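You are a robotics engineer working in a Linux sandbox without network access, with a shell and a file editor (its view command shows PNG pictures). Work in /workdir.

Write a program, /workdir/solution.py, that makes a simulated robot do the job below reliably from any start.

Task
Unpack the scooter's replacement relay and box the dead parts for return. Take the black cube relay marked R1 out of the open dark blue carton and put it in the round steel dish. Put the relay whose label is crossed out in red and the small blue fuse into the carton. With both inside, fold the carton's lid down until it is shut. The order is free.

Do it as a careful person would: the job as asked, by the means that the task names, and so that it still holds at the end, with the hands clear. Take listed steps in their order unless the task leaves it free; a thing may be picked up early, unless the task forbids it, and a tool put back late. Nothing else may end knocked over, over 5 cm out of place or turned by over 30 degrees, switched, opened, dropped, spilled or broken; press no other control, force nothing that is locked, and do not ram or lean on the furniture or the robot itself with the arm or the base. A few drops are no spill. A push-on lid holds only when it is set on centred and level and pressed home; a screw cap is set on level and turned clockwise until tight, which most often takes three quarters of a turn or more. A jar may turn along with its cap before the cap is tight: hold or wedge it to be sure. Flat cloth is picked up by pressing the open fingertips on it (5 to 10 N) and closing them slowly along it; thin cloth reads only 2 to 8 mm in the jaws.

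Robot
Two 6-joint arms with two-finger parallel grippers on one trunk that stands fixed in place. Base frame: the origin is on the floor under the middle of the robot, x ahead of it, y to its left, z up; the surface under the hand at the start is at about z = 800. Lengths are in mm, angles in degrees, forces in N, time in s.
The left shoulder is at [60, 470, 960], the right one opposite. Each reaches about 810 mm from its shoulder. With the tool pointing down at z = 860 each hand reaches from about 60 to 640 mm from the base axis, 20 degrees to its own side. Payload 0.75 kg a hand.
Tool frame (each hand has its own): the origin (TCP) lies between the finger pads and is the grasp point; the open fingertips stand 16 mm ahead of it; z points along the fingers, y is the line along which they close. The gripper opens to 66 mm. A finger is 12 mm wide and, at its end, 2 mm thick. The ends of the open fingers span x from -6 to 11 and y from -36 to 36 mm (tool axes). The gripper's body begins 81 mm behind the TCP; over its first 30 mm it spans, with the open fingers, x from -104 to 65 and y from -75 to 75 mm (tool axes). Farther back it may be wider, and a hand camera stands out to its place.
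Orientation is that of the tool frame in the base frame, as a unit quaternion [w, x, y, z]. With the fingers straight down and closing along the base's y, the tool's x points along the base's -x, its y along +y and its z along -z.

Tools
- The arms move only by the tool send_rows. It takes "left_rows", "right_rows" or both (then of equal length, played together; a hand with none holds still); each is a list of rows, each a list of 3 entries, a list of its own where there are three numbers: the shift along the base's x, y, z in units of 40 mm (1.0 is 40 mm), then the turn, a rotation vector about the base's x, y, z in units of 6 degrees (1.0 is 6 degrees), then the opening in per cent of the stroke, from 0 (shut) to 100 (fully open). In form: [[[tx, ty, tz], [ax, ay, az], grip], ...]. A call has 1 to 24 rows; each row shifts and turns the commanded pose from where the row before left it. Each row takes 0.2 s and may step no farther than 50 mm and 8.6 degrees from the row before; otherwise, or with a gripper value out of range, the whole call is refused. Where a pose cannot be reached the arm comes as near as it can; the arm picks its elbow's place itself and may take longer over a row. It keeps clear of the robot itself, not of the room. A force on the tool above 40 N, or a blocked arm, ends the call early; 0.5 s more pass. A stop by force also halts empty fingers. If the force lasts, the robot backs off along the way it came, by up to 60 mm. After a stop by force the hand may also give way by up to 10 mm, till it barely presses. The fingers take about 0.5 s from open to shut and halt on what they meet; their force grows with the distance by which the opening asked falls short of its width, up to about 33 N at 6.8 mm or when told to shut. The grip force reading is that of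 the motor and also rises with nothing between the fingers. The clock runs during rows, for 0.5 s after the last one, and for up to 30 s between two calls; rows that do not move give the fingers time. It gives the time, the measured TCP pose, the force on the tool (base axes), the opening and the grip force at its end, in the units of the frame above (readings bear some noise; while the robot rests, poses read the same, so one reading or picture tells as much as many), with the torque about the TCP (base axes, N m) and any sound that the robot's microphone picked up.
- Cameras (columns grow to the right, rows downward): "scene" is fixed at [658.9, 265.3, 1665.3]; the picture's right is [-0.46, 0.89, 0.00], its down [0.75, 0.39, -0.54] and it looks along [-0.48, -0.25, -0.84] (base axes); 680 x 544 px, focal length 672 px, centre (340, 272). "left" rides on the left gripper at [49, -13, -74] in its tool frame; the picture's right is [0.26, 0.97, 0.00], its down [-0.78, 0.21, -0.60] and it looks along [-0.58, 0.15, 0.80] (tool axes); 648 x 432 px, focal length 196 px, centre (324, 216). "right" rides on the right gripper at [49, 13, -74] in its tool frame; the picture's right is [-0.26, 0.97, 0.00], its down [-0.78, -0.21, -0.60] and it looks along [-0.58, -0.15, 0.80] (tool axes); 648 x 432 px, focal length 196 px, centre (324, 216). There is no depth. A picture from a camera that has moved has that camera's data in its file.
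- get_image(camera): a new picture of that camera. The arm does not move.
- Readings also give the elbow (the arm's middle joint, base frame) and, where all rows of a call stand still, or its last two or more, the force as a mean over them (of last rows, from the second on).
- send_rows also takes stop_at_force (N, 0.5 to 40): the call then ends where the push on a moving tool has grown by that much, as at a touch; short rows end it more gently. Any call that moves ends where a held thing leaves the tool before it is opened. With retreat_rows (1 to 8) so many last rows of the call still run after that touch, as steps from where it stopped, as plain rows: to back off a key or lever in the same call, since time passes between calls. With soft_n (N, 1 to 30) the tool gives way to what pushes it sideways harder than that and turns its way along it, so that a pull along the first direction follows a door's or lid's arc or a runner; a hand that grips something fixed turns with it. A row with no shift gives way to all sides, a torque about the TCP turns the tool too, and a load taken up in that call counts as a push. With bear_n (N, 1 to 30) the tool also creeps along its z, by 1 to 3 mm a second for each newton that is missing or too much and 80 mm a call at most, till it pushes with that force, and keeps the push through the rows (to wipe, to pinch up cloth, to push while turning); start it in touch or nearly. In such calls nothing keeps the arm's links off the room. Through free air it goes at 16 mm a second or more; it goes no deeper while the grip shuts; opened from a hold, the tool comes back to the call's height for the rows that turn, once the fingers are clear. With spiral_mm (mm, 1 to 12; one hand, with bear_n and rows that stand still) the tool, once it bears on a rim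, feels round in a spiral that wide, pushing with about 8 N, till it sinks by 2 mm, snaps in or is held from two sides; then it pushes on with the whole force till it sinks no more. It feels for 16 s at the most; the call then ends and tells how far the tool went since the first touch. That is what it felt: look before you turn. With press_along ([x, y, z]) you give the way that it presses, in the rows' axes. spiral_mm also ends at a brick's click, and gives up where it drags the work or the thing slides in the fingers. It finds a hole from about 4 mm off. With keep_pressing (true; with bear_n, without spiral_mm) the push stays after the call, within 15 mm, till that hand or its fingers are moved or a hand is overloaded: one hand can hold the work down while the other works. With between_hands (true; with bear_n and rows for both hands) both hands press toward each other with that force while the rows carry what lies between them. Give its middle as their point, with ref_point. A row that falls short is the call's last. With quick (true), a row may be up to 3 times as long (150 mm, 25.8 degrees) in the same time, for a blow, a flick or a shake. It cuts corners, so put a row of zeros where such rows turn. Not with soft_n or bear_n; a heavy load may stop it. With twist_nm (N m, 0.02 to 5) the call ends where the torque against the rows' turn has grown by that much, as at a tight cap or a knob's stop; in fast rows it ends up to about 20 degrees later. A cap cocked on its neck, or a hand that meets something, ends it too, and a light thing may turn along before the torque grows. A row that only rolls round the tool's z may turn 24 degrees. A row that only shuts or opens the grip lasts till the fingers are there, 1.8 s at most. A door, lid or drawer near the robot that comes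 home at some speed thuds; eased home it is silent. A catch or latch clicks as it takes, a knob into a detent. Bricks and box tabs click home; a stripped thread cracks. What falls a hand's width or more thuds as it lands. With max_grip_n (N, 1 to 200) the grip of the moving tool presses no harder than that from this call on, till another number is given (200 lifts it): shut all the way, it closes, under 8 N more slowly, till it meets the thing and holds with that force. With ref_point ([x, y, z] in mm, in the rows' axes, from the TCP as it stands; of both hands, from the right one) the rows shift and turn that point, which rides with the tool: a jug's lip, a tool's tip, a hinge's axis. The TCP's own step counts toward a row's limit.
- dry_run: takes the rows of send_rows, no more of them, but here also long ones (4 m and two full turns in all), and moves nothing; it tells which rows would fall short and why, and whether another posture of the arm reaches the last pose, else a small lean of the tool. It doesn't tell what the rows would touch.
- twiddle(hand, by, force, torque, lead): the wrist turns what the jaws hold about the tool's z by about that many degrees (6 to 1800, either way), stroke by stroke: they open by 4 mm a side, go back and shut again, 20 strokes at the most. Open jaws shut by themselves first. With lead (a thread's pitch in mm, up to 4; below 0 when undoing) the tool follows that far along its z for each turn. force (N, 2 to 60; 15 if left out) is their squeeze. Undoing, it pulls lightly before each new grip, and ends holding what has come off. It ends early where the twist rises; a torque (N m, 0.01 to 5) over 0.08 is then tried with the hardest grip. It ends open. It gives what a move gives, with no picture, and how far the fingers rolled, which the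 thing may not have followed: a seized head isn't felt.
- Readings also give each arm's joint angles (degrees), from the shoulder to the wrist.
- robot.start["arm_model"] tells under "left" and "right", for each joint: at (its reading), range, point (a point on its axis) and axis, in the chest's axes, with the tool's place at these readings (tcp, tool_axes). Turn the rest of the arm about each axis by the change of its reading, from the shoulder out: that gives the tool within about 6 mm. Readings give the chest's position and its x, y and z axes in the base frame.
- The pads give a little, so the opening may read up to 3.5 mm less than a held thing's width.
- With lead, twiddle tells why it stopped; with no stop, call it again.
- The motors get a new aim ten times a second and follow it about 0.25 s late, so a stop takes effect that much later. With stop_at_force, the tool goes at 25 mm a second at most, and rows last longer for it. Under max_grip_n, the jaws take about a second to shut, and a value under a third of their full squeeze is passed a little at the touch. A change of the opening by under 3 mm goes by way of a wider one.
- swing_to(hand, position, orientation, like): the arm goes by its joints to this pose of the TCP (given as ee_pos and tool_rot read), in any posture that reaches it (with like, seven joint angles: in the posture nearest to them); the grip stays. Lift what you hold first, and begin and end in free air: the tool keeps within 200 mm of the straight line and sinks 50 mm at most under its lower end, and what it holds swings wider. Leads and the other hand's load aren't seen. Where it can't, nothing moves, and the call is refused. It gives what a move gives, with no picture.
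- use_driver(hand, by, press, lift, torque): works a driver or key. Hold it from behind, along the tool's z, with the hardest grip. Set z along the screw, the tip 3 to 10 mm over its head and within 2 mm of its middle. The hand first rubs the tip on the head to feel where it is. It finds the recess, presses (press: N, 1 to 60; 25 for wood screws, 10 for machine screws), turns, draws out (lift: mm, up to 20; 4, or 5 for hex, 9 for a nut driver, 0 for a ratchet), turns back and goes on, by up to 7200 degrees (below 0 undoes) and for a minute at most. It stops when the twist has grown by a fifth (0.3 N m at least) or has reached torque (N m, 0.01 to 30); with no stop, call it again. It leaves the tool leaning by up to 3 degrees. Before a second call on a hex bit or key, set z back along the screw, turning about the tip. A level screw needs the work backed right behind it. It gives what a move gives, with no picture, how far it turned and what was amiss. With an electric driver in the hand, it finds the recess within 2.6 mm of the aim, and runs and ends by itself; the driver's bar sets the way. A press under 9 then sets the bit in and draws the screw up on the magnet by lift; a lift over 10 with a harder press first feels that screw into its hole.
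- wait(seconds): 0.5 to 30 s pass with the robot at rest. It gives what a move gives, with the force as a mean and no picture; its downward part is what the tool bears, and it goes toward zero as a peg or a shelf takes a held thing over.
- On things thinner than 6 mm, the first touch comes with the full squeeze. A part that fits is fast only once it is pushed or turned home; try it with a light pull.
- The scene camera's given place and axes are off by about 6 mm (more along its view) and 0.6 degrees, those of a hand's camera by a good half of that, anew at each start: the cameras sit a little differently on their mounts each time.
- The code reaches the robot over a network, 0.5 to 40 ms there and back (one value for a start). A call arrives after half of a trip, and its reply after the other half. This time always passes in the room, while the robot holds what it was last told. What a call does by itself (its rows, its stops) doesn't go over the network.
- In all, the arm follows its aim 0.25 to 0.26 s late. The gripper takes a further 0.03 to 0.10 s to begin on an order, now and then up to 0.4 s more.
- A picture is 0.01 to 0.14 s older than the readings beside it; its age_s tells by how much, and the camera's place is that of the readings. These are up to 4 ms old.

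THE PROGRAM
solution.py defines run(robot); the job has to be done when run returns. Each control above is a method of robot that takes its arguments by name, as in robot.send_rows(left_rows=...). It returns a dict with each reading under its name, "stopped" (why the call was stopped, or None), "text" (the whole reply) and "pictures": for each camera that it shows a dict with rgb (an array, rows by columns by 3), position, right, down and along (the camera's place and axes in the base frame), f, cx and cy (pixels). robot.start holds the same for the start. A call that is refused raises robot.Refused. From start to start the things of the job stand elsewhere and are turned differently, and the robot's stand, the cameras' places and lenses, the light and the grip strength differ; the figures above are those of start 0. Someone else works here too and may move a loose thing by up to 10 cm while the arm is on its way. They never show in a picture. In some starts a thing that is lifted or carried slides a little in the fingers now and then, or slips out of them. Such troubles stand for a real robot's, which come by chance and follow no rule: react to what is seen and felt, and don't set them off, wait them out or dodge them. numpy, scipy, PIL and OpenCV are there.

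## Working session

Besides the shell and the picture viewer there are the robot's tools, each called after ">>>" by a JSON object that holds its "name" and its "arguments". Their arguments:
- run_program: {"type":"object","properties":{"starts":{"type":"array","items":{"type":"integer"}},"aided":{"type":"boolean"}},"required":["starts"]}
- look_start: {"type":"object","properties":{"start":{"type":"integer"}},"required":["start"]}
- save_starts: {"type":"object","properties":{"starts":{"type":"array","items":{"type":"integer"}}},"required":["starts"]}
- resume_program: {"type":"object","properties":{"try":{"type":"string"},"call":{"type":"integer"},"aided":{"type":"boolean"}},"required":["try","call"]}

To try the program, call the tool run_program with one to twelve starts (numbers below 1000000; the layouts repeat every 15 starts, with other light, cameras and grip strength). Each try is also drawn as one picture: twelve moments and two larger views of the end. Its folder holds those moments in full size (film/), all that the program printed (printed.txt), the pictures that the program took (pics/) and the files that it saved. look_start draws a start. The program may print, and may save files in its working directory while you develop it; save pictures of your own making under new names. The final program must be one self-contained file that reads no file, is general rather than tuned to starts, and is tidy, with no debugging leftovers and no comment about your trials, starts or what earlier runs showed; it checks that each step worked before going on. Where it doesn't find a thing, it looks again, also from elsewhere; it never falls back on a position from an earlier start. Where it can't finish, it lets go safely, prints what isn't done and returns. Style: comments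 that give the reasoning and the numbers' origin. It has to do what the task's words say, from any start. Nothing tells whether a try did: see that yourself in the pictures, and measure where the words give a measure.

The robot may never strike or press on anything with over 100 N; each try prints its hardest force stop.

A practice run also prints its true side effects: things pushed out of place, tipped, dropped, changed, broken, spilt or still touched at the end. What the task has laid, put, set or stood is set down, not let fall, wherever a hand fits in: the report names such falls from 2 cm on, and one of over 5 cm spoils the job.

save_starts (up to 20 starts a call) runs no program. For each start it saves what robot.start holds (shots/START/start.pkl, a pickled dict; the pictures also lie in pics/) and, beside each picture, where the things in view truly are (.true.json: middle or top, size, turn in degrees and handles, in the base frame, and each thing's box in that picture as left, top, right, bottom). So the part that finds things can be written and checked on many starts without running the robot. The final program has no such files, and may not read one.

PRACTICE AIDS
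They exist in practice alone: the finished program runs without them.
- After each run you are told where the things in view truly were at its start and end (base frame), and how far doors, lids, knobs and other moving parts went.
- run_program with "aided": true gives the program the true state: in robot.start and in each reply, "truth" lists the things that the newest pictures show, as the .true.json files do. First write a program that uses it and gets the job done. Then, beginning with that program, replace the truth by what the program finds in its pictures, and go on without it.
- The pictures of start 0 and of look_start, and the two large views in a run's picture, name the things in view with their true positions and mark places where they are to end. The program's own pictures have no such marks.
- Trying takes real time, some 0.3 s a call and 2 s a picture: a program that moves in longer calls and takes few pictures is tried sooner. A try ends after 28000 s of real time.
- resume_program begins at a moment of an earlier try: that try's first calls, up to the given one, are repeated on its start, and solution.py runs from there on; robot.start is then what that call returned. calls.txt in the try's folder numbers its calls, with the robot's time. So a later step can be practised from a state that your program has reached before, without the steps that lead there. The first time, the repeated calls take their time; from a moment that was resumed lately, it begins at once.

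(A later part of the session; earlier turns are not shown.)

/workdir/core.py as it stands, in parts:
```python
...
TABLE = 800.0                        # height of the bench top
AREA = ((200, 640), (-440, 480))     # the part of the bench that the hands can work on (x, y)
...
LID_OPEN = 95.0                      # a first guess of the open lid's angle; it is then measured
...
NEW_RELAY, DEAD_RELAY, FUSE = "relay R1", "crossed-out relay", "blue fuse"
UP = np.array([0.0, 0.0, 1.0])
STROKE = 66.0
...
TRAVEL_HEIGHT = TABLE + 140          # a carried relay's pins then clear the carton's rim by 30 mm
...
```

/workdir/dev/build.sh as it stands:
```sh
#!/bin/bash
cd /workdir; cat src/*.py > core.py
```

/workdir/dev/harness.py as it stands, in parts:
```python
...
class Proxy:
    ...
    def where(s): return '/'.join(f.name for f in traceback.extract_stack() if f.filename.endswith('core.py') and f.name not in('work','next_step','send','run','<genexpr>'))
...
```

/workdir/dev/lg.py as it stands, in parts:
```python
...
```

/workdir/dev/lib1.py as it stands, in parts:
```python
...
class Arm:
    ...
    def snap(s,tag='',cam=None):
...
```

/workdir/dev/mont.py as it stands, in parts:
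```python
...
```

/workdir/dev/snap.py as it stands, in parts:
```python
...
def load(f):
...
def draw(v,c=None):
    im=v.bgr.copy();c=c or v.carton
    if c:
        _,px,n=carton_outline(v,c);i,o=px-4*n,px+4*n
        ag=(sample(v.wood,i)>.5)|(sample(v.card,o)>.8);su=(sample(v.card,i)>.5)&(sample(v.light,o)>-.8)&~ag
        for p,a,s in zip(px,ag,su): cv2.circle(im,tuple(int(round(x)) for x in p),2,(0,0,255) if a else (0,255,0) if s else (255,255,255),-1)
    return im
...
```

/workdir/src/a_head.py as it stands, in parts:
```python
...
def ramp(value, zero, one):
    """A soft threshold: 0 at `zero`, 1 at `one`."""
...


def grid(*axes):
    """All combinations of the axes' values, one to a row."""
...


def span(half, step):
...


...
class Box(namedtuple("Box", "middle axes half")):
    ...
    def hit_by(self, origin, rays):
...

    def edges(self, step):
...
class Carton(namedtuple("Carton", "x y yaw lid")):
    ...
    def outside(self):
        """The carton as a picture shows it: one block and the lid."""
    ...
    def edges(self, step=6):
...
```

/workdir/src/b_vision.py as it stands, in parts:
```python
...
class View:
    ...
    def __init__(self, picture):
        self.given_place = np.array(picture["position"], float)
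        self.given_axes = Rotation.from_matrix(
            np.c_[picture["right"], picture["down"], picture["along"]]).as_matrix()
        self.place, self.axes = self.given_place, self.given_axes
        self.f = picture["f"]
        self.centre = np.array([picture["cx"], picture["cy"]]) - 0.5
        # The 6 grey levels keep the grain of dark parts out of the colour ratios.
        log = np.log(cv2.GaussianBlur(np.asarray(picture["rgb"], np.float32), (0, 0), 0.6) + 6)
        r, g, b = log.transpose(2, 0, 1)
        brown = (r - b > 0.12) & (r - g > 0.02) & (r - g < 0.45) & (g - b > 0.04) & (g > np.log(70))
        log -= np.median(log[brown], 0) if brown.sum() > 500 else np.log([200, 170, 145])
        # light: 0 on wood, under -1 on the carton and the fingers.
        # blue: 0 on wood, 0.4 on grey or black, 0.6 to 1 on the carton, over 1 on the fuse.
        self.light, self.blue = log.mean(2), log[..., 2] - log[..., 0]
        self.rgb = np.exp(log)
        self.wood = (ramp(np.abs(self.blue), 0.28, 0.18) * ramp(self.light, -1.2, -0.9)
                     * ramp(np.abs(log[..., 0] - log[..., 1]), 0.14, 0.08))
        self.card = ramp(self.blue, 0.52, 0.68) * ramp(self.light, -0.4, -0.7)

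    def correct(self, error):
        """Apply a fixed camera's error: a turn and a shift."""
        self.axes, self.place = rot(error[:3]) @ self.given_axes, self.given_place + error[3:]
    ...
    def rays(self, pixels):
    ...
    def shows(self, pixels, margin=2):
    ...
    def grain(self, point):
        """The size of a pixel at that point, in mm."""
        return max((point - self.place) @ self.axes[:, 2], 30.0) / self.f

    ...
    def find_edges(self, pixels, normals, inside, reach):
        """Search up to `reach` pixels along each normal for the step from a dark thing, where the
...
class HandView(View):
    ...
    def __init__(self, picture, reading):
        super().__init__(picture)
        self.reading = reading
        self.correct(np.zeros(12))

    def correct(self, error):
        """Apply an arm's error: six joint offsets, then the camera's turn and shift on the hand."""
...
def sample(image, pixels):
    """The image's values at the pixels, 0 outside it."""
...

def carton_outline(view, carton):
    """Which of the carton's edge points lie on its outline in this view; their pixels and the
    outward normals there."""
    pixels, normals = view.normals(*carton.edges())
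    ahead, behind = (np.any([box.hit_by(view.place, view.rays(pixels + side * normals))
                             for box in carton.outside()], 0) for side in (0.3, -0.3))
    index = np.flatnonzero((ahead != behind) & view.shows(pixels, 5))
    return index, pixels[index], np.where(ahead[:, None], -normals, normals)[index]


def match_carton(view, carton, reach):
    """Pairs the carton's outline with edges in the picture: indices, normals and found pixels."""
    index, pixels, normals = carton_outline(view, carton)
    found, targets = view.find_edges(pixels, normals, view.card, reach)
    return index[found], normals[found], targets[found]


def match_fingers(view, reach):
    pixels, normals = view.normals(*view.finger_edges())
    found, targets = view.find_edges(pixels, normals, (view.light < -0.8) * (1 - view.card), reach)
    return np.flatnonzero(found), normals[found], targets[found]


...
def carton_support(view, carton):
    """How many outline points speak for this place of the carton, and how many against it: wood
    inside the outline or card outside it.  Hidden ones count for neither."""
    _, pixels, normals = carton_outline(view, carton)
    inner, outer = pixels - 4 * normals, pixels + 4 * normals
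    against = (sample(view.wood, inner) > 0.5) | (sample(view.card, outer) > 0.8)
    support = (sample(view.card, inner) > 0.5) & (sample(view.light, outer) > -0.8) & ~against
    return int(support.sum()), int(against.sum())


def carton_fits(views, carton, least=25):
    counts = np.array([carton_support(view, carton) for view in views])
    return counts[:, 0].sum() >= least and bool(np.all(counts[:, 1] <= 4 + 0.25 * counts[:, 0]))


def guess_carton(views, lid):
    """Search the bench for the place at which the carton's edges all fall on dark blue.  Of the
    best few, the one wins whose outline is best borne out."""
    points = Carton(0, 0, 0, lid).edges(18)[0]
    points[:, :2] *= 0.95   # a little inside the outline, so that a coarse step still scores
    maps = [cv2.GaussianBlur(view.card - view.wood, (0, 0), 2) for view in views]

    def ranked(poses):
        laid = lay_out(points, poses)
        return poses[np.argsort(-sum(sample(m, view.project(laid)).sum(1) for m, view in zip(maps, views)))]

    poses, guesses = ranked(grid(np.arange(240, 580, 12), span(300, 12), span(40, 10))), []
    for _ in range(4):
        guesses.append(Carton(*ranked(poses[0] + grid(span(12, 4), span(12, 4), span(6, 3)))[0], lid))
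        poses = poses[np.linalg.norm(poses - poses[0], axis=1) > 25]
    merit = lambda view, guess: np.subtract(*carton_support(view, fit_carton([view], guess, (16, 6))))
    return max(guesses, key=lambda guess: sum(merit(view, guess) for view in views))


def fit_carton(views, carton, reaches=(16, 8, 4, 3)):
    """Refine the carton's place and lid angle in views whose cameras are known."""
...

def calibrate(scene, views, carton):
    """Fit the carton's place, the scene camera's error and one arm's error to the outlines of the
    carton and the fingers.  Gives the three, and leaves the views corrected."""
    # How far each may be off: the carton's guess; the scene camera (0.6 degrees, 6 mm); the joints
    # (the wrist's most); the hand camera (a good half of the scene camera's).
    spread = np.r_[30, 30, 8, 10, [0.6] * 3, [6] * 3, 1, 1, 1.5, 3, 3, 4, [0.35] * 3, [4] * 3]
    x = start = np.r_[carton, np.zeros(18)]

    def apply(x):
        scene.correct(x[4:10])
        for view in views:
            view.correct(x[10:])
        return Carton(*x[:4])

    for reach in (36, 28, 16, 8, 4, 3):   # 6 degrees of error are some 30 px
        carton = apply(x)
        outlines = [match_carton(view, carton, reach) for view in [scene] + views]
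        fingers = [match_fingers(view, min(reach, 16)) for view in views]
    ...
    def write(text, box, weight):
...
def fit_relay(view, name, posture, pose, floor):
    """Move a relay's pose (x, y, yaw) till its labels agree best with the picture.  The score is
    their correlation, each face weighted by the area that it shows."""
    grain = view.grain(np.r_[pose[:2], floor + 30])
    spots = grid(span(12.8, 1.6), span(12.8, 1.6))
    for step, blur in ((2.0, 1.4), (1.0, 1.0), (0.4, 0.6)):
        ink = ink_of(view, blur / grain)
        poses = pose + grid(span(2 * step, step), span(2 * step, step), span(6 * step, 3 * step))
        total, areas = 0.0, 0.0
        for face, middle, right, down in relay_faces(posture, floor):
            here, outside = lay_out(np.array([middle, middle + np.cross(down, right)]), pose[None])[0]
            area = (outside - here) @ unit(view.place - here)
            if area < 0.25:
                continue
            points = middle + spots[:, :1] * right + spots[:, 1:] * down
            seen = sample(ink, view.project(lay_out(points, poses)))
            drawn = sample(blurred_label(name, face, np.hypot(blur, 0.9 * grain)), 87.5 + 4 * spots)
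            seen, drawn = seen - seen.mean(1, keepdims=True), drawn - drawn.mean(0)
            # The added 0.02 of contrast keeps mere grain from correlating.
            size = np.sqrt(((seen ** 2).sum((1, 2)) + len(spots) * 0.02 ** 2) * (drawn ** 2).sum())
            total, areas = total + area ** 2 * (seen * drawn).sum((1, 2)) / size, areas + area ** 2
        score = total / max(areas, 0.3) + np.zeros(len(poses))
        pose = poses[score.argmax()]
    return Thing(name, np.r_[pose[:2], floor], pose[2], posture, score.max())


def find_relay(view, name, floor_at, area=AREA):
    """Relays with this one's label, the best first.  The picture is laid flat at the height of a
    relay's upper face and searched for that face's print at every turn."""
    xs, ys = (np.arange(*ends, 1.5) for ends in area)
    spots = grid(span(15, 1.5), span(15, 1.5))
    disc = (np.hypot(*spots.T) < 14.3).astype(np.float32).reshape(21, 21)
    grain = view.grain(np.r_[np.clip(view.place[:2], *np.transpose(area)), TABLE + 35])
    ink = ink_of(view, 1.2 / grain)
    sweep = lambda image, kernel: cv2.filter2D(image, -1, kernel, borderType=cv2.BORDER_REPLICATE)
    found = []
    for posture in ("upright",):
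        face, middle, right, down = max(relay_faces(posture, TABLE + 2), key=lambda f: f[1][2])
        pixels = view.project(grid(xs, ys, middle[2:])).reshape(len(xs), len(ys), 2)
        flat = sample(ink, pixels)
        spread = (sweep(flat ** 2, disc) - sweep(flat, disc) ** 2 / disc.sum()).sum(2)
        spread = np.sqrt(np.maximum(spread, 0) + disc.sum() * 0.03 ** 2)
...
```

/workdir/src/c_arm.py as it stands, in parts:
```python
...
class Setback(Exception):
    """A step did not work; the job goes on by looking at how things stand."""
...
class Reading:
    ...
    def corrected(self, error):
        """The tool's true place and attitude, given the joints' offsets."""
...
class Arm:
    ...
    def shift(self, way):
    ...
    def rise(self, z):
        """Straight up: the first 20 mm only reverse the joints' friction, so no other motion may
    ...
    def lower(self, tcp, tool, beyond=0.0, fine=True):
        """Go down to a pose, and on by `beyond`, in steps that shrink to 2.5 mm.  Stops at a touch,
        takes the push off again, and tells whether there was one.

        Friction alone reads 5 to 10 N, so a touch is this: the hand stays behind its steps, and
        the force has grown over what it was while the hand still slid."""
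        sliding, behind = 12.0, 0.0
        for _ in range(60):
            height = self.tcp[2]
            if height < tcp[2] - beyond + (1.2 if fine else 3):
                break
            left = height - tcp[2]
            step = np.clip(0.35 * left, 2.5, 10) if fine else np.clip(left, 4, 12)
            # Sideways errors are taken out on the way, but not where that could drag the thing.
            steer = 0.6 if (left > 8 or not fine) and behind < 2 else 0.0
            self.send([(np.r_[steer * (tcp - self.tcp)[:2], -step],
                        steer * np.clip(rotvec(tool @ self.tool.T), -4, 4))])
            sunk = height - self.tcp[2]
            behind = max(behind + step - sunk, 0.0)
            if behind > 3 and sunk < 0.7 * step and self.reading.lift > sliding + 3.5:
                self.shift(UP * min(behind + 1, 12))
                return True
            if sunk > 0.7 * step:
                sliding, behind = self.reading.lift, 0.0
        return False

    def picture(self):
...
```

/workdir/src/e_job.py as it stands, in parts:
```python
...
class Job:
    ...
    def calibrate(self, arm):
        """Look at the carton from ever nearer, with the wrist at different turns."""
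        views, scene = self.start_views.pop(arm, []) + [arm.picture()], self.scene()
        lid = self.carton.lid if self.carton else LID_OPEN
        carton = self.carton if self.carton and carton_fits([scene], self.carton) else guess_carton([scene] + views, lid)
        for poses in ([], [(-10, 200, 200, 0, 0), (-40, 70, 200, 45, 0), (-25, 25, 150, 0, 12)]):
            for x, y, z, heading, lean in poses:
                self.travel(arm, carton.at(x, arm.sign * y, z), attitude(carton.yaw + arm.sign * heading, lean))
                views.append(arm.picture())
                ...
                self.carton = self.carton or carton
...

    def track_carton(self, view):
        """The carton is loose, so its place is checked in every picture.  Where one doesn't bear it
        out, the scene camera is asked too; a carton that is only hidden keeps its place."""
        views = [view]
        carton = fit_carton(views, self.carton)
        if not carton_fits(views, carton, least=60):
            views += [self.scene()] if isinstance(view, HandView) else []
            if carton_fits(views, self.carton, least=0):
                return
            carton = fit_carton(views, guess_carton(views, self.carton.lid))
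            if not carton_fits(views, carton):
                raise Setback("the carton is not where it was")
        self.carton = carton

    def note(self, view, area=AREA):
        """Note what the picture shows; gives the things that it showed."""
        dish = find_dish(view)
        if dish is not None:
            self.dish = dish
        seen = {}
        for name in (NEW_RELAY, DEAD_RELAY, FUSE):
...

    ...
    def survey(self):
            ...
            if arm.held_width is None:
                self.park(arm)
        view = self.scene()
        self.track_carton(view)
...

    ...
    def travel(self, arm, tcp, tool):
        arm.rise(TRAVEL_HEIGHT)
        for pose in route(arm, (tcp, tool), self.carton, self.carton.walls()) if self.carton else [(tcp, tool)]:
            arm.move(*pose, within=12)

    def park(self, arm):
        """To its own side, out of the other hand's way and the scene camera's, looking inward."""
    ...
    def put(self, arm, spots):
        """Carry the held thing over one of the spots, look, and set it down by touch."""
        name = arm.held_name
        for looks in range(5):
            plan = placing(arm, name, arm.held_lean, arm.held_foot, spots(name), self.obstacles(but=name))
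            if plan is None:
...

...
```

View /workdir/dev/m1.png

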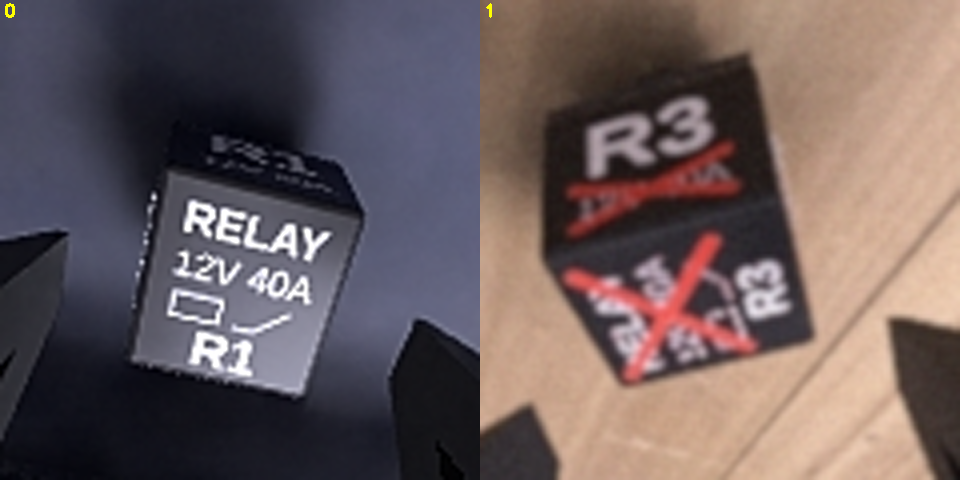

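```bash
cd /workdir && python - <<'E'
p='src/b_vision.py';s=open(p).read()
old=s[s.index("        brown = "):s.index("        # light: 0 on wood")]
s=s.replace(old,'''        brown = ((r - b > 0.12) & (r - g > 0.02) & (r - g < 0.45) & (g - b > 0.04)
                 & (g > np.log(70)) & (r < np.log(252)))   # neither in deep shade nor overexposed
        log -= np.median(log[brown], 0) if brown.sum() > 500 else np.log([200, 170, 145])
''')
s=s.replace('''        self.card = ramp(self.blue, 0.52, 0.68) * ramp(self.light, -0.4, -0.7)
''','''        self.card = ramp(self.blue, 0.52, 0.68) * ramp(self.light, -0.4, -0.7)
        # In the shade the carton's walls are too dark to have a colour.
        self.maybe_card = np.maximum(self.card, ramp(self.light, -1.0, -1.3) * ramp(self.blue, 0.25, 0.35))
''')
s=s.replace('''        self.reading = reading
        self.correct(np.zeros(12))
''','''        self.reading = reading
        self.maybe_card = self.card   # the fingers are as dark as the shaded walls
        self.correct(np.zeros(12))
''')
s=s.replace("        return max((point - self.place) @ self.axes[:, 2], 30.0) / self.f","        return np.maximum((point - self.place) @ self.axes[:, 2], 30.0) / self.f")
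old=s[s.index("def carton_outline"):s.index("def match_fingers")]
s=s.replace(old,'''def carton_outline(view, carton):
    """Which of the carton's edge points lie on its outline in this view; their pixels, the outward
    normals, and the margin (px) within which the outline has nothing else beside it."""
    points, directions = carton.edges()
    pixels, normals = view.normals(points, directions)
    margin = np.maximum(6 / view.grain(points), 4)[:, None]   # 6 mm: twice the wall's thickness
    covered = lambda off: np.any([box.hit_by(view.place, view.rays(pixels + off * normals))
                                  for box in carton.outside()], 0)
    ahead = covered(0.3)
    index = np.flatnonzero((ahead != covered(-0.3)) & (ahead == covered(margin)) & (ahead != covered(-margin))
                           & view.shows(pixels, 5))
    return index, pixels[index], np.where(ahead[:, None], -normals, normals)[index], margin[index]


def match_carton(view, carton, reach):
    """Pairs the carton's outline with edges in the picture: indices, normals and found pixels."""
    index, pixels, normals, _ = carton_outline(view, carton)
    found, targets = view.find_edges(pixels, normals, view.maybe_card, reach)
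    return index[found], normals[found], targets[found]


''')
old=s[s.index("    _, pixels, normals = carton_outline(view, carton)"):s.index("def carton_fits")]
s=s.replace(old,'''    _, pixels, normals, margin = carton_outline(view, carton)
    inner, outer = pixels - margin * normals, pixels + margin * normals
    against = (sample(view.wood, inner) > 0.5) | (sample(view.card, outer) > 0.8)
    support = (sample(view.maybe_card, inner) > 0.5) & (sample(view.light, outer) > -0.8) & ~against
    return int(support.sum()), int(against.sum())


''')
s=s.replace("counts[:, 1] <= 4 + 0.25 * counts[:, 0]","counts[:, 1] <= 6 + 0.15 * counts[:, 0]")
s=s.replace("maps = [cv2.GaussianBlur(view.card - view.wood, (0, 0), 2) for view in views]","maps = [cv2.GaussianBlur((view.card + view.maybe_card) / 2 - view.wood, (0, 0), 2) for view in views]")
# glare: take a plane out of each face
s=s.replace('''    spots = grid(span(12.8, 1.6), span(12.8, 1.6))
''','''    spots = grid(span(12.8, 1.6), span(12.8, 1.6))
    # Glare lays a ramp of brightness over a face: only what is left beyond a plane is compared.
    plane = np.linalg.qr(np.c_[spots, np.ones(len(spots))])[0]
    detail = lambda values: values - plane @ (plane.T @ values)
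''').replace("seen, drawn = seen - seen.mean(1, keepdims=True), drawn - drawn.mean(0)","seen, drawn = detail(seen), detail(drawn)")
# second arm keeps the first one's frame
s=s.replace('''def calibrate(scene, views, carton):
    """Fit the carton's place, the scene camera's error and one arm's error to the outlines of the
    carton and the fingers.  Gives the three, and leaves the views corrected."""''','''def calibrate(scene, views, carton, scene_error=None):
    """Fit the carton's place, the scene camera's error and one arm's error to the outlines of the
    carton and the fingers.  Gives the three, and leaves the views corrected.  A scene error that is
    known already is kept, so that both arms get the same coordinates."""''')
s=s.replace('''    x = start = np.r_[carton, np.zeros(18)]
''','''    x = start = np.r_[carton, np.zeros(18)]
    if scene_error is not None:
        start[4:10], spread[4:10] = scene_error, spread[4:10] / 100
''')
open(p,'w').write(s)
p='dev/snap.py';s=open(p).read()
s=s.replace("_,px,n=carton_outline(v,c);i,o=px-4*n,px+4*n","_,px,n,m=carton_outline(v,c);i,o=px-m*n,px+m*n").replace("su=(sample(v.card,i)","su=(sample(v.maybe_card,i)")
open(p,'w').write(s)
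E
dev/build.sh; cat > dev/t1.py <<'E'
from snap import *
v=load('010_start11:157');print(v.place,v.tcp,v.d['where'])
area=[(max(low, c - 150), min(high, c + 150)) for (low, high), c in zip(AREA, v.tcp)]
print(find_relay(v,DEAD_RELAY,lambda p:800,area), v.grain(np.r_[v.place[:2],835]),v.grain(np.r_[432,-212,835]))
v=load('010_start0:22');print(find_relay(v,NEW_RELAY,lambda p:804))
E
cd dev; python t1.py;  python lg.py 010_start11 146 158;python snap.py 3 0.7 010_start0:163 010_start0:164 010_start0:178 010_start8:104 010_start8:105 010_start16:142 010_start0:22 010_start18:133 009_start2:206
```

```text
[ 467.8 -282.7  911.9] [ 431.3 -212.3  867.8] stow/pick/see/look/picture
[] 0.19110431606699427 0.5436376523745544
[Thing(name='relay R1', foot=array([340.9,  54.1, 804. ]), yaw=np.float64(271.2), posture='upright', score=np.float64(0.8642151515410862))]
146 t142 r pick n1 d[4.4 3.3 10 ] p[430.3 -213.9 932.9] h-52 F[-7.7, -2.9, -2.3] w46.5 g0.0 r494 
147 t143 r pick n1 d[1.5 1.2 7.1] p[433.6 -212 932.8] h-51 F[7.9, 3.7, -3.6] w46.5 g0.1 r494 
148 t144 r pick n1 d[-1.8 -0.7 7.2] p[433.9 -211.9 938.3] h-51 F[8.7, 3.9, -5.9] w46.5 g0.2 r494 
156 t150 r pick/lower n1 d[0.5 -0.2 -6.9] p[431.3 -212.3 867.8] h-51 F[2.1, 0.4, 5.7] w46.5 g0.0 r475 
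157 PIC right pick/see/look
158 PIC scene pick/see/look/track_carton/scene
 seen dish [390.5 286 800 ] carton [390.4 40.1 0.1 96.3] (30, 0)
Setback: the crossed-out relay is not where it was.
```

View /workdir/dev/m1.png

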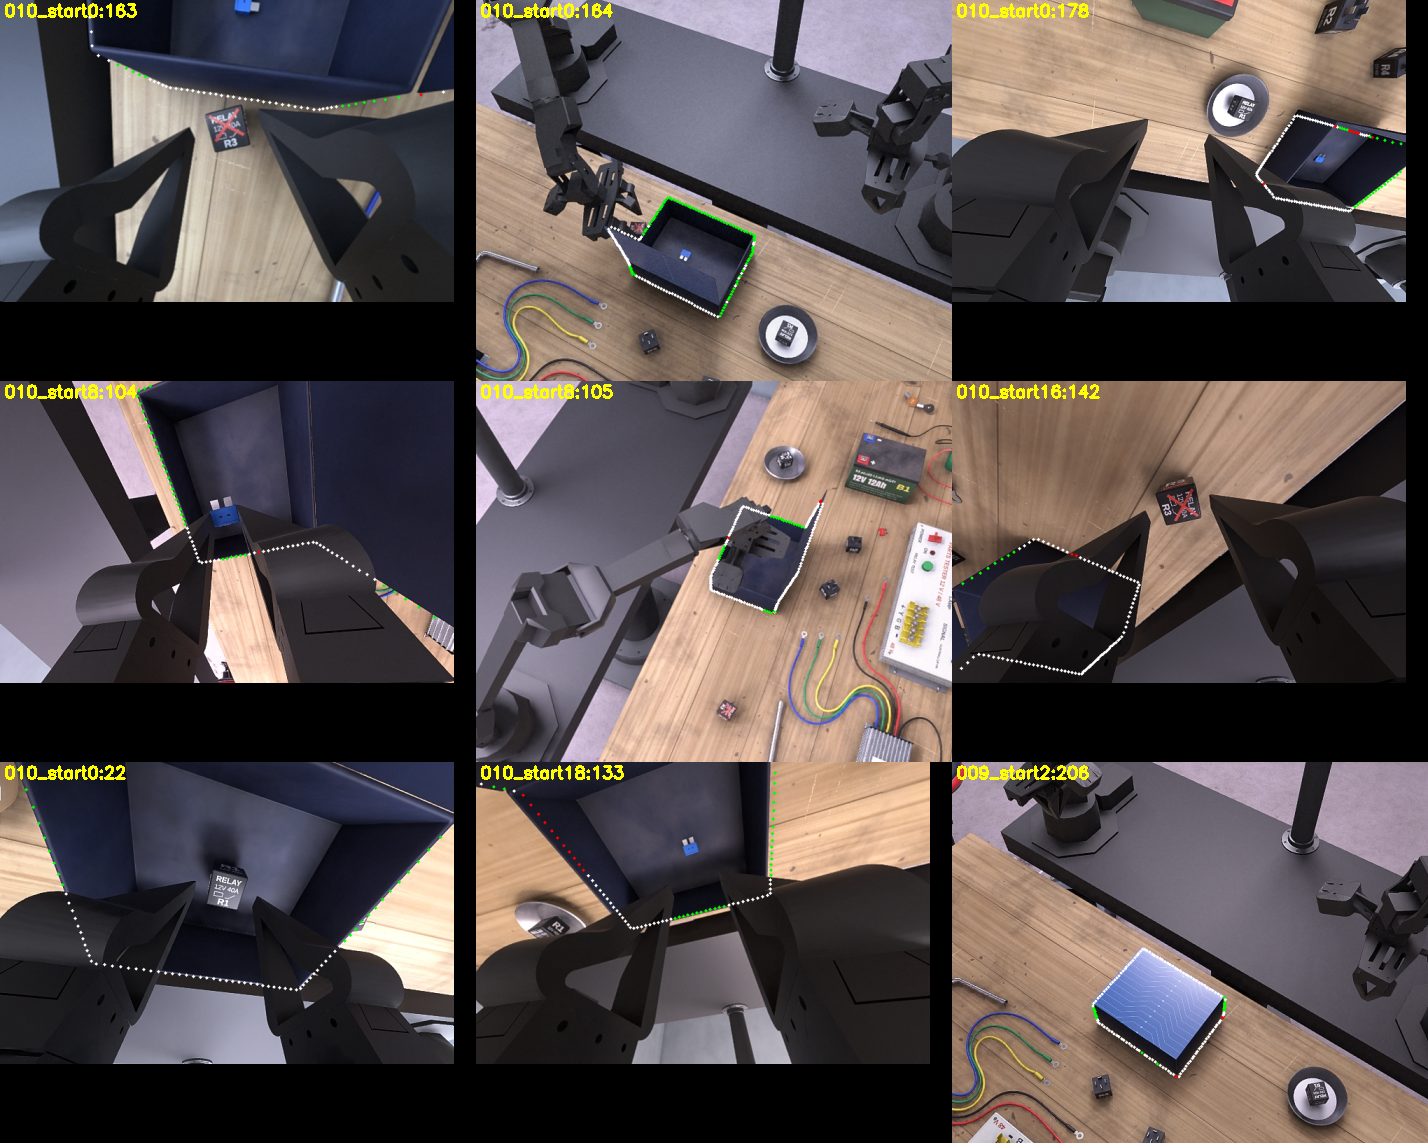

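```bash
cd /workdir && python - <<'E'
p='src/b_vision.py';s=open(p).read()
s=s.replace("    grain = view.grain(np.r_[np.clip(view.place[:2], *np.transpose(area)), TABLE + 35])\n","    grain = 1.2 * (view.place[2] - TABLE - 35) / view.f   # mm a pixel, for a view a little aslant\n")
s=s.replace('''        # In the shade the carton's walls are too dark to have a colour.
        self.maybe_card = np.maximum(self.card, ramp(self.light, -1.0, -1.3) * ramp(self.blue, 0.25, 0.35))
''','''        # In the shade the carton's walls are too dark to have a colour, and the lid may gleam.
        shade = ramp(self.light, -1.0, -1.3) * ramp(self.blue, 0.25, 0.35)
        self.maybe_card = np.max([self.card, shade, ramp(self.blue, 0.7, 0.85)], 0)
''')
s=s.replace("(sample(view.light, outer) > -0.8) & ~against","bright & ~against").replace('''    support = (sample(view.maybe_card, inner)''','''    bright = (sample(view.light, outer) > -0.8) | (sample(view.wood, outer) > 0.5)
    support = (sample(view.maybe_card, inner)''')
open(p,'w').write(s)
p='src/c_arm.py';s=open(p).read()
s=s.replace("                self.shift(UP * min(behind + 1, 12))\n","                self.shift(UP * (behind + 7))   # 7 mm more stay within the friction: it doesn't lift\n")
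open(p,'w').write(s)
p='src/e_job.py';s=open(p).read()
old=s[s.index("    def track_carton"):s.index("    def note")]
s=s.replace(old,'''    def track_carton(self, view):
        """The carton is loose, so its place is checked in every picture.  A hand's camera, being
        near, also refines it; a carton that is only hidden keeps its place."""
        near = isinstance(view, HandView)
        if not near and carton_fits([view], self.carton, least=0):
            return
        carton = fit_carton([view], self.carton)
        if carton_fits([view], carton, least=30):
            self.carton = carton
        elif not carton_fits([view], self.carton, least=0):
            scene = self.scene() if near else view
            if carton_fits([scene], self.carton, least=30):
                return
            views = [view, scene] if near else [view]
            carton = fit_carton(views, guess_carton(views, self.carton.lid))
            if not carton_fits(views, carton):
                raise Setback("the carton is not where it was")
            self.carton = carton

''')
s=s.replace("calibrate(scene, views, carton)\n","calibrate(scene, views, carton, known)\n").replace("        lid = self.carton.lid if self.carton else LID_OPEN\n","        lid = self.carton.lid if self.carton else LID_OPEN\n        known = self.scene_error if any(other.calibrated for other in self.arms) else None\n")
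s=s.replace('''        name = arm.held_name
''','''        name = arm.held_name
        self.track_carton(self.scene())
''')
s=s.replace('''        self.park(arm)
        self.track_carton(arm.picture())''','''        arm.rise(TRAVEL_HEIGHT)
        arm.opening = STROKE
        self.park(arm)
        self.track_carton(arm.picture())''')
open(p,'w').write(s)
E
dev/build.sh; cd dev; python t1.py
```

```text
[ 467.8 -282.7  911.9] [ 431.3 -212.3  867.8] stow/pick/see/look/picture
[Thing(name='crossed-out relay', foot=array([ 432.2, -212.4,  800. ]), yaw=np.float64(309.0), posture='upright', score=np.float64(0.8984820389162544))] 0.19110431606699427 0.5436376523745544
[Thing(name='relay R1', foot=array([340.9,  54.1, 804. ]), yaw=np.float64(271.2), posture='upright', score=np.float64(0.8642151515410862))]
```

>>> {"name": "run_program", "arguments": {"starts": [0,8,16,21,22,25], "aided": true}}

```text
start 0: the program ran to its end; ended at 239 s after 232 calls; force stops 0; side effects: none; picture: runs/011_start0/film.png
truly, at the start (base frame, mm): relay middle [340.0, 50.0, 824.0], turned -90.0 degrees; steel dish middle [387.0, 262.0, 812.0], turned -74.0 degrees; crossed-out relay middle [336.0, -81.0, 820.0], turned 23.0 degrees; controller carton top [340.0, 50.0, 804.0], turned -90.0 degrees; blown fuse middle [297.0, -130.0, 802.0], turned -90.0 degrees; controller carton middle [340.0, 50.0, 836.0], turned -90.0 degrees; carton lid middle [422.0, 50.0, 949.0], turned to 95.0 degrees (shut 0.0, open 170.0); blue ring lug middle [491.0, -76.0, 803.0], turned -85.0 degrees; green ring lug middle [525.0, -64.0, 803.0], turned -89.0 degrees; relay middle [510.0, 50.0, 820.0], turned -40.0 degrees; relay middle [530.0, 180.0, 820.0], turned -76.0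 degrees; yellow ring lug middle [559.0, -52.0, 803.0], turned -93.0 degrees; blue phase wire middle [573.0, -179.0, 804.0]; socket wrench middle [515.0, -284.0, 806.0], turned -81.0 degrees
truly, at the end (base frame, mm): relay middle [388.0, 262.0, 824.0], turned -90.0 degrees; steel dish middle [387.0, 262.0, 812.0], turned -74.0 degrees; controller carton middle [338.0, 55.0, 836.0], turned -90.0 degrees; carton lid middle [338.0, 55.0, 874.0], turned to -0.0 degrees (shut 0.0, open 170.0); socket wrench middle [515.0, -284.0, 806.0], turned -81.0 degrees; lead battery middle [540.0, 390.0, 851.0], turned 2.0 degrees; insulating tape middle [520.0, -440.0, 809.0], turned -90.0 degrees; right bench drawer middle [355.0, -240.0, 684.0], slid to 0.0 (shut 0.0, open 320.0); relay middle [530.0, 180.0, 820.0], turned -76.0 degrees; left bench drawer middle [355.0, 440.0, 684.0], slid to 0.0 (shut 0.0, open 320.0); red bench probe middle [528.0, 454.0, 805.0], turned -174.0 degrees; blue ring lug middle [491.0, -76.0, 803.0], turned -85.0 degrees
truly, parts that move: carton lid turns from 0 (shut) to 170 (open) degrees: 95 at the start, -0 to 95 on the way, -0 at the end; left bench drawer slides from 0 (shut) to 320 (open) mm: 0 at the start, 0 to 0 on the way, 0 at the end; right bench drawer slides from 0 (shut) to 320 (open) mm: 0 at the start, 0 to 0 on the way, 0 at the end; tester power switch turns from -16 (shut) to 16 (open) degrees: -16 at the start, -16 to -16 on the way, -16 at the end
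The relay R1 is in its place.
Setback: the pictures of the carton don't agree.
The blue fuse is in its place.
The crossed-out relay is in its place.
The lid is shut.
calls 232 pics 32 cpu 29

start 8: the program ran to its end; ended at 236 s after 222 calls; force stops 0; side effects: none; picture: runs/011_start8/film.png
truly, at the start (base frame, mm): relay middle [390.0, 50.0, 824.0], turned -90.0 degrees; steel dish middle [357.0, 339.0, 812.0], turned 21.0 degrees; crossed-out relay middle [446.0, -279.0, 820.0], turned -101.0 degrees; controller carton top [390.0, 50.0, 804.0], turned -90.0 degrees; blown fuse middle [347.0, -130.0, 802.0], turned -90.0 degrees; controller carton middle [390.0, 50.0, 836.0], turned -90.0 degrees; carton lid middle [472.0, 50.0, 949.0], turned to 95.0 degrees (shut 0.0, open 170.0); blue ring lug middle [541.0, -76.0, 803.0], turned -85.0 degrees; relay middle [560.0, 50.0, 820.0], turned -40.0 degrees; relay middle [580.0, 180.0, 820.0], turned -76.0 degrees
truly, at the end (base frame, mm): relay middle [353.0, 340.0, 824.0], turned -45.0 degrees; steel dish middle [357.0, 339.0, 812.0], turned 21.0 degrees; controller carton middle [390.0, 53.0, 836.0], turned -90.0 degrees; carton lid middle [390.0, 53.0, 874.0], turned to -0.0 degrees (shut 0.0, open 170.0); socket wrench middle [565.0, -284.0, 806.0], turned -81.0 degrees; right bench drawer middle [405.0, -240.0, 684.0], slid to 0.0 (shut 0.0, open 320.0); lead battery middle [590.0, 390.0, 851.0], turned 2.0 degrees
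truly, parts that move: carton lid turns from 0 (shut) to 170 (open) degrees: 95 at the start, -0 to 95 on the way, -0 at the end; left bench drawer slides from 0 (shut) to 320 (open) mm: 0 at the start, 0 to 0 on the way, 0 at the end; right bench drawer slides from 0 (shut) to 320 (open) mm: 0 at the start, 0 to 0 on the way, 0 at the end; tester power switch turns from -16 (shut) to 16 (open) degrees: -16 at the start, -16 to -16 on the way, -16 at the end; relay test button slides from 0 (shut) to 4 (open) mm: -0 at the start, -0 to -0 on the way, -0 at the end
The relay R1 is in its place.
The blue fuse is in its place.
The crossed-out relay is in its place.
The lid is shut.
calls 222 pics 27 cpu 25

start 16: the program ran to its end; ended at 204 s after 199 calls; force stops 0; side effects: none; picture: runs/011_start16/film.png
truly, at the start (base frame, mm): relay middle [340.0, 0.0, 824.0], turned -90.0 degrees; steel dish middle [339.0, 273.0, 812.0], turned 136.0 degrees; crossed-out relay middle [296.0, -262.0, 820.0], turned 140.0 degrees; controller carton top [340.0, 0.0, 804.0], turned -90.0 degrees; blown fuse middle [297.0, -180.0, 802.0], turned -90.0 degrees; controller carton middle [340.0, 0.0, 836.0], turned -90.0 degrees; carton lid middle [422.0, 0.0, 949.0], turned to 95.0 degrees (shut 0.0, open 170.0); blue ring lug middle [491.0, -126.0, 803.0], turned -85.0 degrees; relay middle [530.0, 130.0, 820.0], turned -76.0 degrees; relay middle [510.0, 0.0, 820.0], turned -40.0 degrees; green ring lug middle [525.0, -114.0, 803.0], turned -89.0 degrees; yellow ring lug middle [559.0, -102.0, 803.0], turned -93.0 degrees
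truly, at the end (base frame, mm): relay middle [341.0, 276.0, 824.0], turned -90.0 degrees; steel dish middle [340.0, 273.0, 812.0], turned 136.0 degrees; controller carton top [336.0, -13.0, 804.0], turned -90.0 degrees; controller carton middle [336.0, -13.0, 836.0], turned -90.0 degrees; carton lid middle [336.0, -13.0, 874.0], turned to -0.0 degrees (shut 0.0, open 170.0); socket wrench middle [515.0, -334.0, 806.0], turned -81.0 degrees; lead battery middle [540.0, 340.0, 851.0], turned 2.0 degrees; right bench drawer middle [355.0, -290.0, 684.0], slid to 0.0 (shut 0.0, open 320.0); blue ring lug middle [491.0, -126.0, 803.0], turned -85.0 degrees; left bench drawer middle [355.0, 390.0, 684.0], slid to 0.0 (shut 0.0, open 320.0); insulating tape middle [520.0, -490.0, 809.0], turned -90.0 degrees; relay middle [530.0, 130.0, 820.0], turned -76.0 degrees; green ring lug middle [525.0, -114.0, 803.0], turned -89.0 degrees; blue phase wire middle [573.0, -229.0, 804.0]
truly, parts that move: carton lid turns from 0 (shut) to 170 (open) degrees: 95 at the start, -0 to 95.1 on the way, -0 at the end; left bench drawer slides from 0 (shut) to 320 (open) mm: 0 at the start, 0 to 0 on the way, 0 at the end; right bench drawer slides from 0 (shut) to 320 (open) mm: 0 at the start, 0 to 0 on the way, 0 at the end; tester power switch turns from -16 (shut) to 16 (open) degrees: -16 at the start, -16 to -16 on the way, -16 at the end
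The relay R1 is in its place.
The blue fuse is in its place.
The crossed-out relay is in its place.
The lid is shut.
calls 199 pics 27 cpu 29

start 21: the program ran to its end; ended at 205 s after 210 calls; force stops 0; side effects: none; picture: runs/011_start21/film.png
truly, at the start (base frame, mm): relay middle [340.0, 0.0, 824.0], turned -90.0 degrees; steel dish middle [411.0, 191.0, 812.0], turned 99.0 degrees; crossed-out relay middle [361.0, -284.0, 820.0], turned -76.0 degrees; controller carton top [340.0, 0.0, 804.0], turned -90.0 degrees; blown fuse middle [297.0, -180.0, 802.0], turned -90.0 degrees; controller carton middle [340.0, 0.0, 836.0], turned -90.0 degrees; carton lid middle [422.0, 0.0, 949.0], turned to 95.0 degrees (shut 0.0, open 170.0); blue ring lug middle [491.0, -126.0, 803.0], turned -85.0 degrees; relay middle [510.0, 0.0, 820.0], turned -40.0 degrees; green ring lug middle [525.0, -114.0, 803.0], turned -89.0 degrees; relay middle [530.0, 130.0, 820.0], turned -76.0 degrees; yellow ring lug middle [559.0, -102.0, 803.0], turned -93.0 degrees; socket wrench middle [515.0, -334.0, 806.0], turned -82.0 degrees; blue phase wire middle [573.0, -229.0, 804.0]; green phase wire middle [594.0, -214.0, 804.0]; yellow phase wire middle [614.0, -200.0, 804.0]
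truly, at the end (base frame, mm): relay middle [412.0, 194.0, 824.0], turned -90.0 degrees; steel dish middle [410.0, 192.0, 812.0], turned 99.0 degrees; controller carton top [337.0, -3.0, 804.0], turned -90.0 degrees; controller carton middle [337.0, -3.0, 836.0], turned -90.0 degrees; carton lid middle [337.0, -3.0, 874.0], turned to -0.0 degrees (shut 0.0, open 170.0); lead battery middle [540.0, 340.0, 851.0], turned 2.0 degrees; socket wrench middle [515.0, -334.0, 806.0], turned -82.0 degrees; right bench drawer middle [355.0, -290.0, 684.0], slid to 0.0 (shut 0.0, open 320.0); left bench drawer middle [355.0, 390.0, 684.0], slid to 0.0 (shut 0.0, open 320.0); blue ring lug middle [491.0, -126.0, 803.0], turned -85.0 degrees; relay middle [530.0, 130.0, 820.0], turned -76.0 degrees; insulating tape middle [520.0, -490.0, 809.0], turned -90.0 degrees
truly, parts that move: carton lid turns from 0 (shut) to 170 (open) degrees: 95 at the start, -0 to 95 on the way, -0 at the end; left bench drawer slides from 0 (shut) to 320 (open) mm: 0 at the start, 0 to 0 on the way, 0 at the end; right bench drawer slides from 0 (shut) to 320 (open) mm: 0 at the start, 0 to 0 on the way, 0 at the end; relay test button slides from 0 (shut) to 4 (open) mm: -0 at the start, -0 to -0 on the way, -0 at the end
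The relay R1 is in its place.
The blue fuse is in its place.
The crossed-out relay is in its place.
The lid is shut.
calls 210 pics 29 cpu 30

start 22: the program ran to its end; ended at 253 s after 238 calls; force stops 0; side effects: none; picture: runs/011_start22/film.png
truly, at the start (base frame, mm): relay middle [340.0, 50.0, 824.0], turned -90.0 degrees; steel dish middle [347.0, 288.0, 812.0], turned 73.0 degrees; crossed-out relay middle [417.0, -114.0, 820.0], turned 125.0 degrees; controller carton top [340.0, 50.0, 804.0], turned -90.0 degrees; blown fuse middle [297.0, -130.0, 802.0], turned -90.0 degrees; controller carton middle [340.0, 50.0, 836.0], turned -90.0 degrees; carton lid middle [422.0, 50.0, 949.0], turned to 95.0 degrees (shut 0.0, open 170.0); relay middle [530.0, 180.0, 820.0], turned -76.0 degrees; relay middle [510.0, 50.0, 820.0], turned -40.0 degrees; blue ring lug middle [491.0, -76.0, 803.0], turned -85.0 degrees; green ring lug middle [525.0, -64.0, 803.0], turned -89.0 degrees; lead battery middle [540.0, 390.0, 851.0], turned 2.0 degrees; car fuse middle [587.0, 248.0, 802.0], turned -60.0 degrees; yellow ring lug middle [559.0, -52.0, 803.0], turned -93.0 degrees; black ring lug middle [595.0, 58.0, 803.0], turned -90.0 degrees
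truly, at the end (base frame, mm): relay middle [348.0, 291.0, 824.0], turned -90.0 degrees; steel dish middle [347.0, 288.0, 812.0], turned 73.0 degrees; controller carton middle [337.0, 53.0, 836.0], turned -90.0 degrees; carton lid middle [337.0, 53.0, 874.0], turned to -0.0 degrees (shut 0.0, open 170.0); socket wrench middle [515.0, -284.0, 806.0], turned -82.0 degrees; lead battery middle [540.0, 390.0, 851.0], turned 2.0 degrees; right bench drawer middle [355.0, -240.0, 684.0], slid to 0.0 (shut 0.0, open 320.0); insulating tape middle [520.0, -440.0, 809.0], turned -90.0 degrees; relay middle [530.0, 180.0, 820.0], turned -76.0 degrees; left bench drawer middle [355.0, 440.0, 684.0], slid to 0.0 (shut 0.0, open 320.0); red bench probe middle [528.0, 454.0, 805.0], turned -174.0 degrees; blue ring lug middle [491.0, -76.0, 803.0], turned -85.0 degrees
truly, parts that move: carton lid turns from 0 (shut) to 170 (open) degrees: 95 at the start, -0 to 95.1 on the way, -0 at the end; left bench drawer slides from 0 (shut) to 320 (open) mm: 0 at the start, 0 to 0 on the way, 0 at the end; right bench drawer slides from 0 (shut) to 320 (open) mm: 0 at the start, 0 to 0 on the way, 0 at the end
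The relay R1 is in its place.
Setback: the blue fuse did not touch down where it should.
The blue fuse is in its place.
Setback: the carton is not where it was.
The crossed-out relay is in its place.
The lid is shut.
calls 238 pics 36 cpu 39

start 25: the program ran to its end; ended at 210 s after 210 calls; force stops 0; side effects: none; picture: runs/011_start25/film.png
truly, at the start (base frame, mm): relay middle [340.0, 50.0, 824.0], turned -90.0 degrees; steel dish middle [298.0, 302.0, 812.0], turned 126.0 degrees; crossed-out relay middle [448.0, -182.0, 820.0], turned 10.0 degrees; controller carton top [340.0, 50.0, 804.0], turned -90.0 degrees; blown fuse middle [297.0, -130.0, 802.0], turned -90.0 degrees; controller carton middle [340.0, 50.0, 836.0], turned -90.0 degrees; carton lid middle [422.0, 50.0, 949.0], turned to 95.0 degrees (shut 0.0, open 170.0); blue ring lug middle [491.0, -76.0, 803.0], turned -85.0 degrees; relay middle [510.0, 50.0, 820.0], turned -40.0 degrees; green ring lug middle [525.0, -64.0, 803.0], turned -89.0 degrees; relay middle [530.0, 180.0, 820.0], turned -76.0 degrees; yellow ring lug middle [559.0, -52.0, 803.0], turned -93.0 degrees; socket wrench middle [515.0, -284.0, 806.0], turned -81.0 degrees
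truly, at the end (base frame, mm): relay middle [297.0, 305.0, 824.0], turned -90.0 degrees; steel dish middle [298.0, 302.0, 812.0], turned 126.0 degrees; controller carton middle [338.0, 51.0, 836.0], turned -90.0 degrees; carton lid middle [338.0, 51.0, 874.0], turned to -0.0 degrees (shut 0.0, open 170.0); socket wrench middle [515.0, -284.0, 806.0], turned -81.0 degrees; lead battery middle [540.0, 390.0, 851.0], turned 2.0 degrees; right bench drawer middle [355.0, -240.0, 684.0], slid to 0.0 (shut 0.0, open 320.0); insulating tape middle [520.0, -440.0, 809.0], turned -90.0 degrees; relay middle [530.0, 180.0, 820.0], turned -76.0 degrees; left bench drawer middle [355.0, 440.0, 684.0], slid to 0.0 (shut 0.0, open 320.0); red bench probe middle [528.0, 454.0, 805.0], turned -174.0 degrees; blue ring lug middle [491.0, -76.0, 803.0], turned -85.0 degrees
truly, parts that move: carton lid turns from 0 (shut) to 170 (open) degrees: 95 at the start, -0 to 95 on the way, -0 at the end; left bench drawer slides from 0 (shut) to 320 (open) mm: 0 at the start, 0 to 0 on the way, 0 at the end; right bench drawer slides from 0 (shut) to 320 (open) mm: 0 at the start, 0 to 0 on the way, 0 at the end; tester power switch turns from -16 (shut) to 16 (open) degrees: -16 at the start, -16 to -16 on the way, -16 at the end; relay test button slides from 0 (shut) to 4 (open) mm: -0 at the start, -0 to -0 on the way, -0 at the end
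The relay R1 is in its place.
The blue fuse is in its place.
The crossed-out relay is in its place.
The lid is shut.
calls 210 pics 28 cpu 28
```

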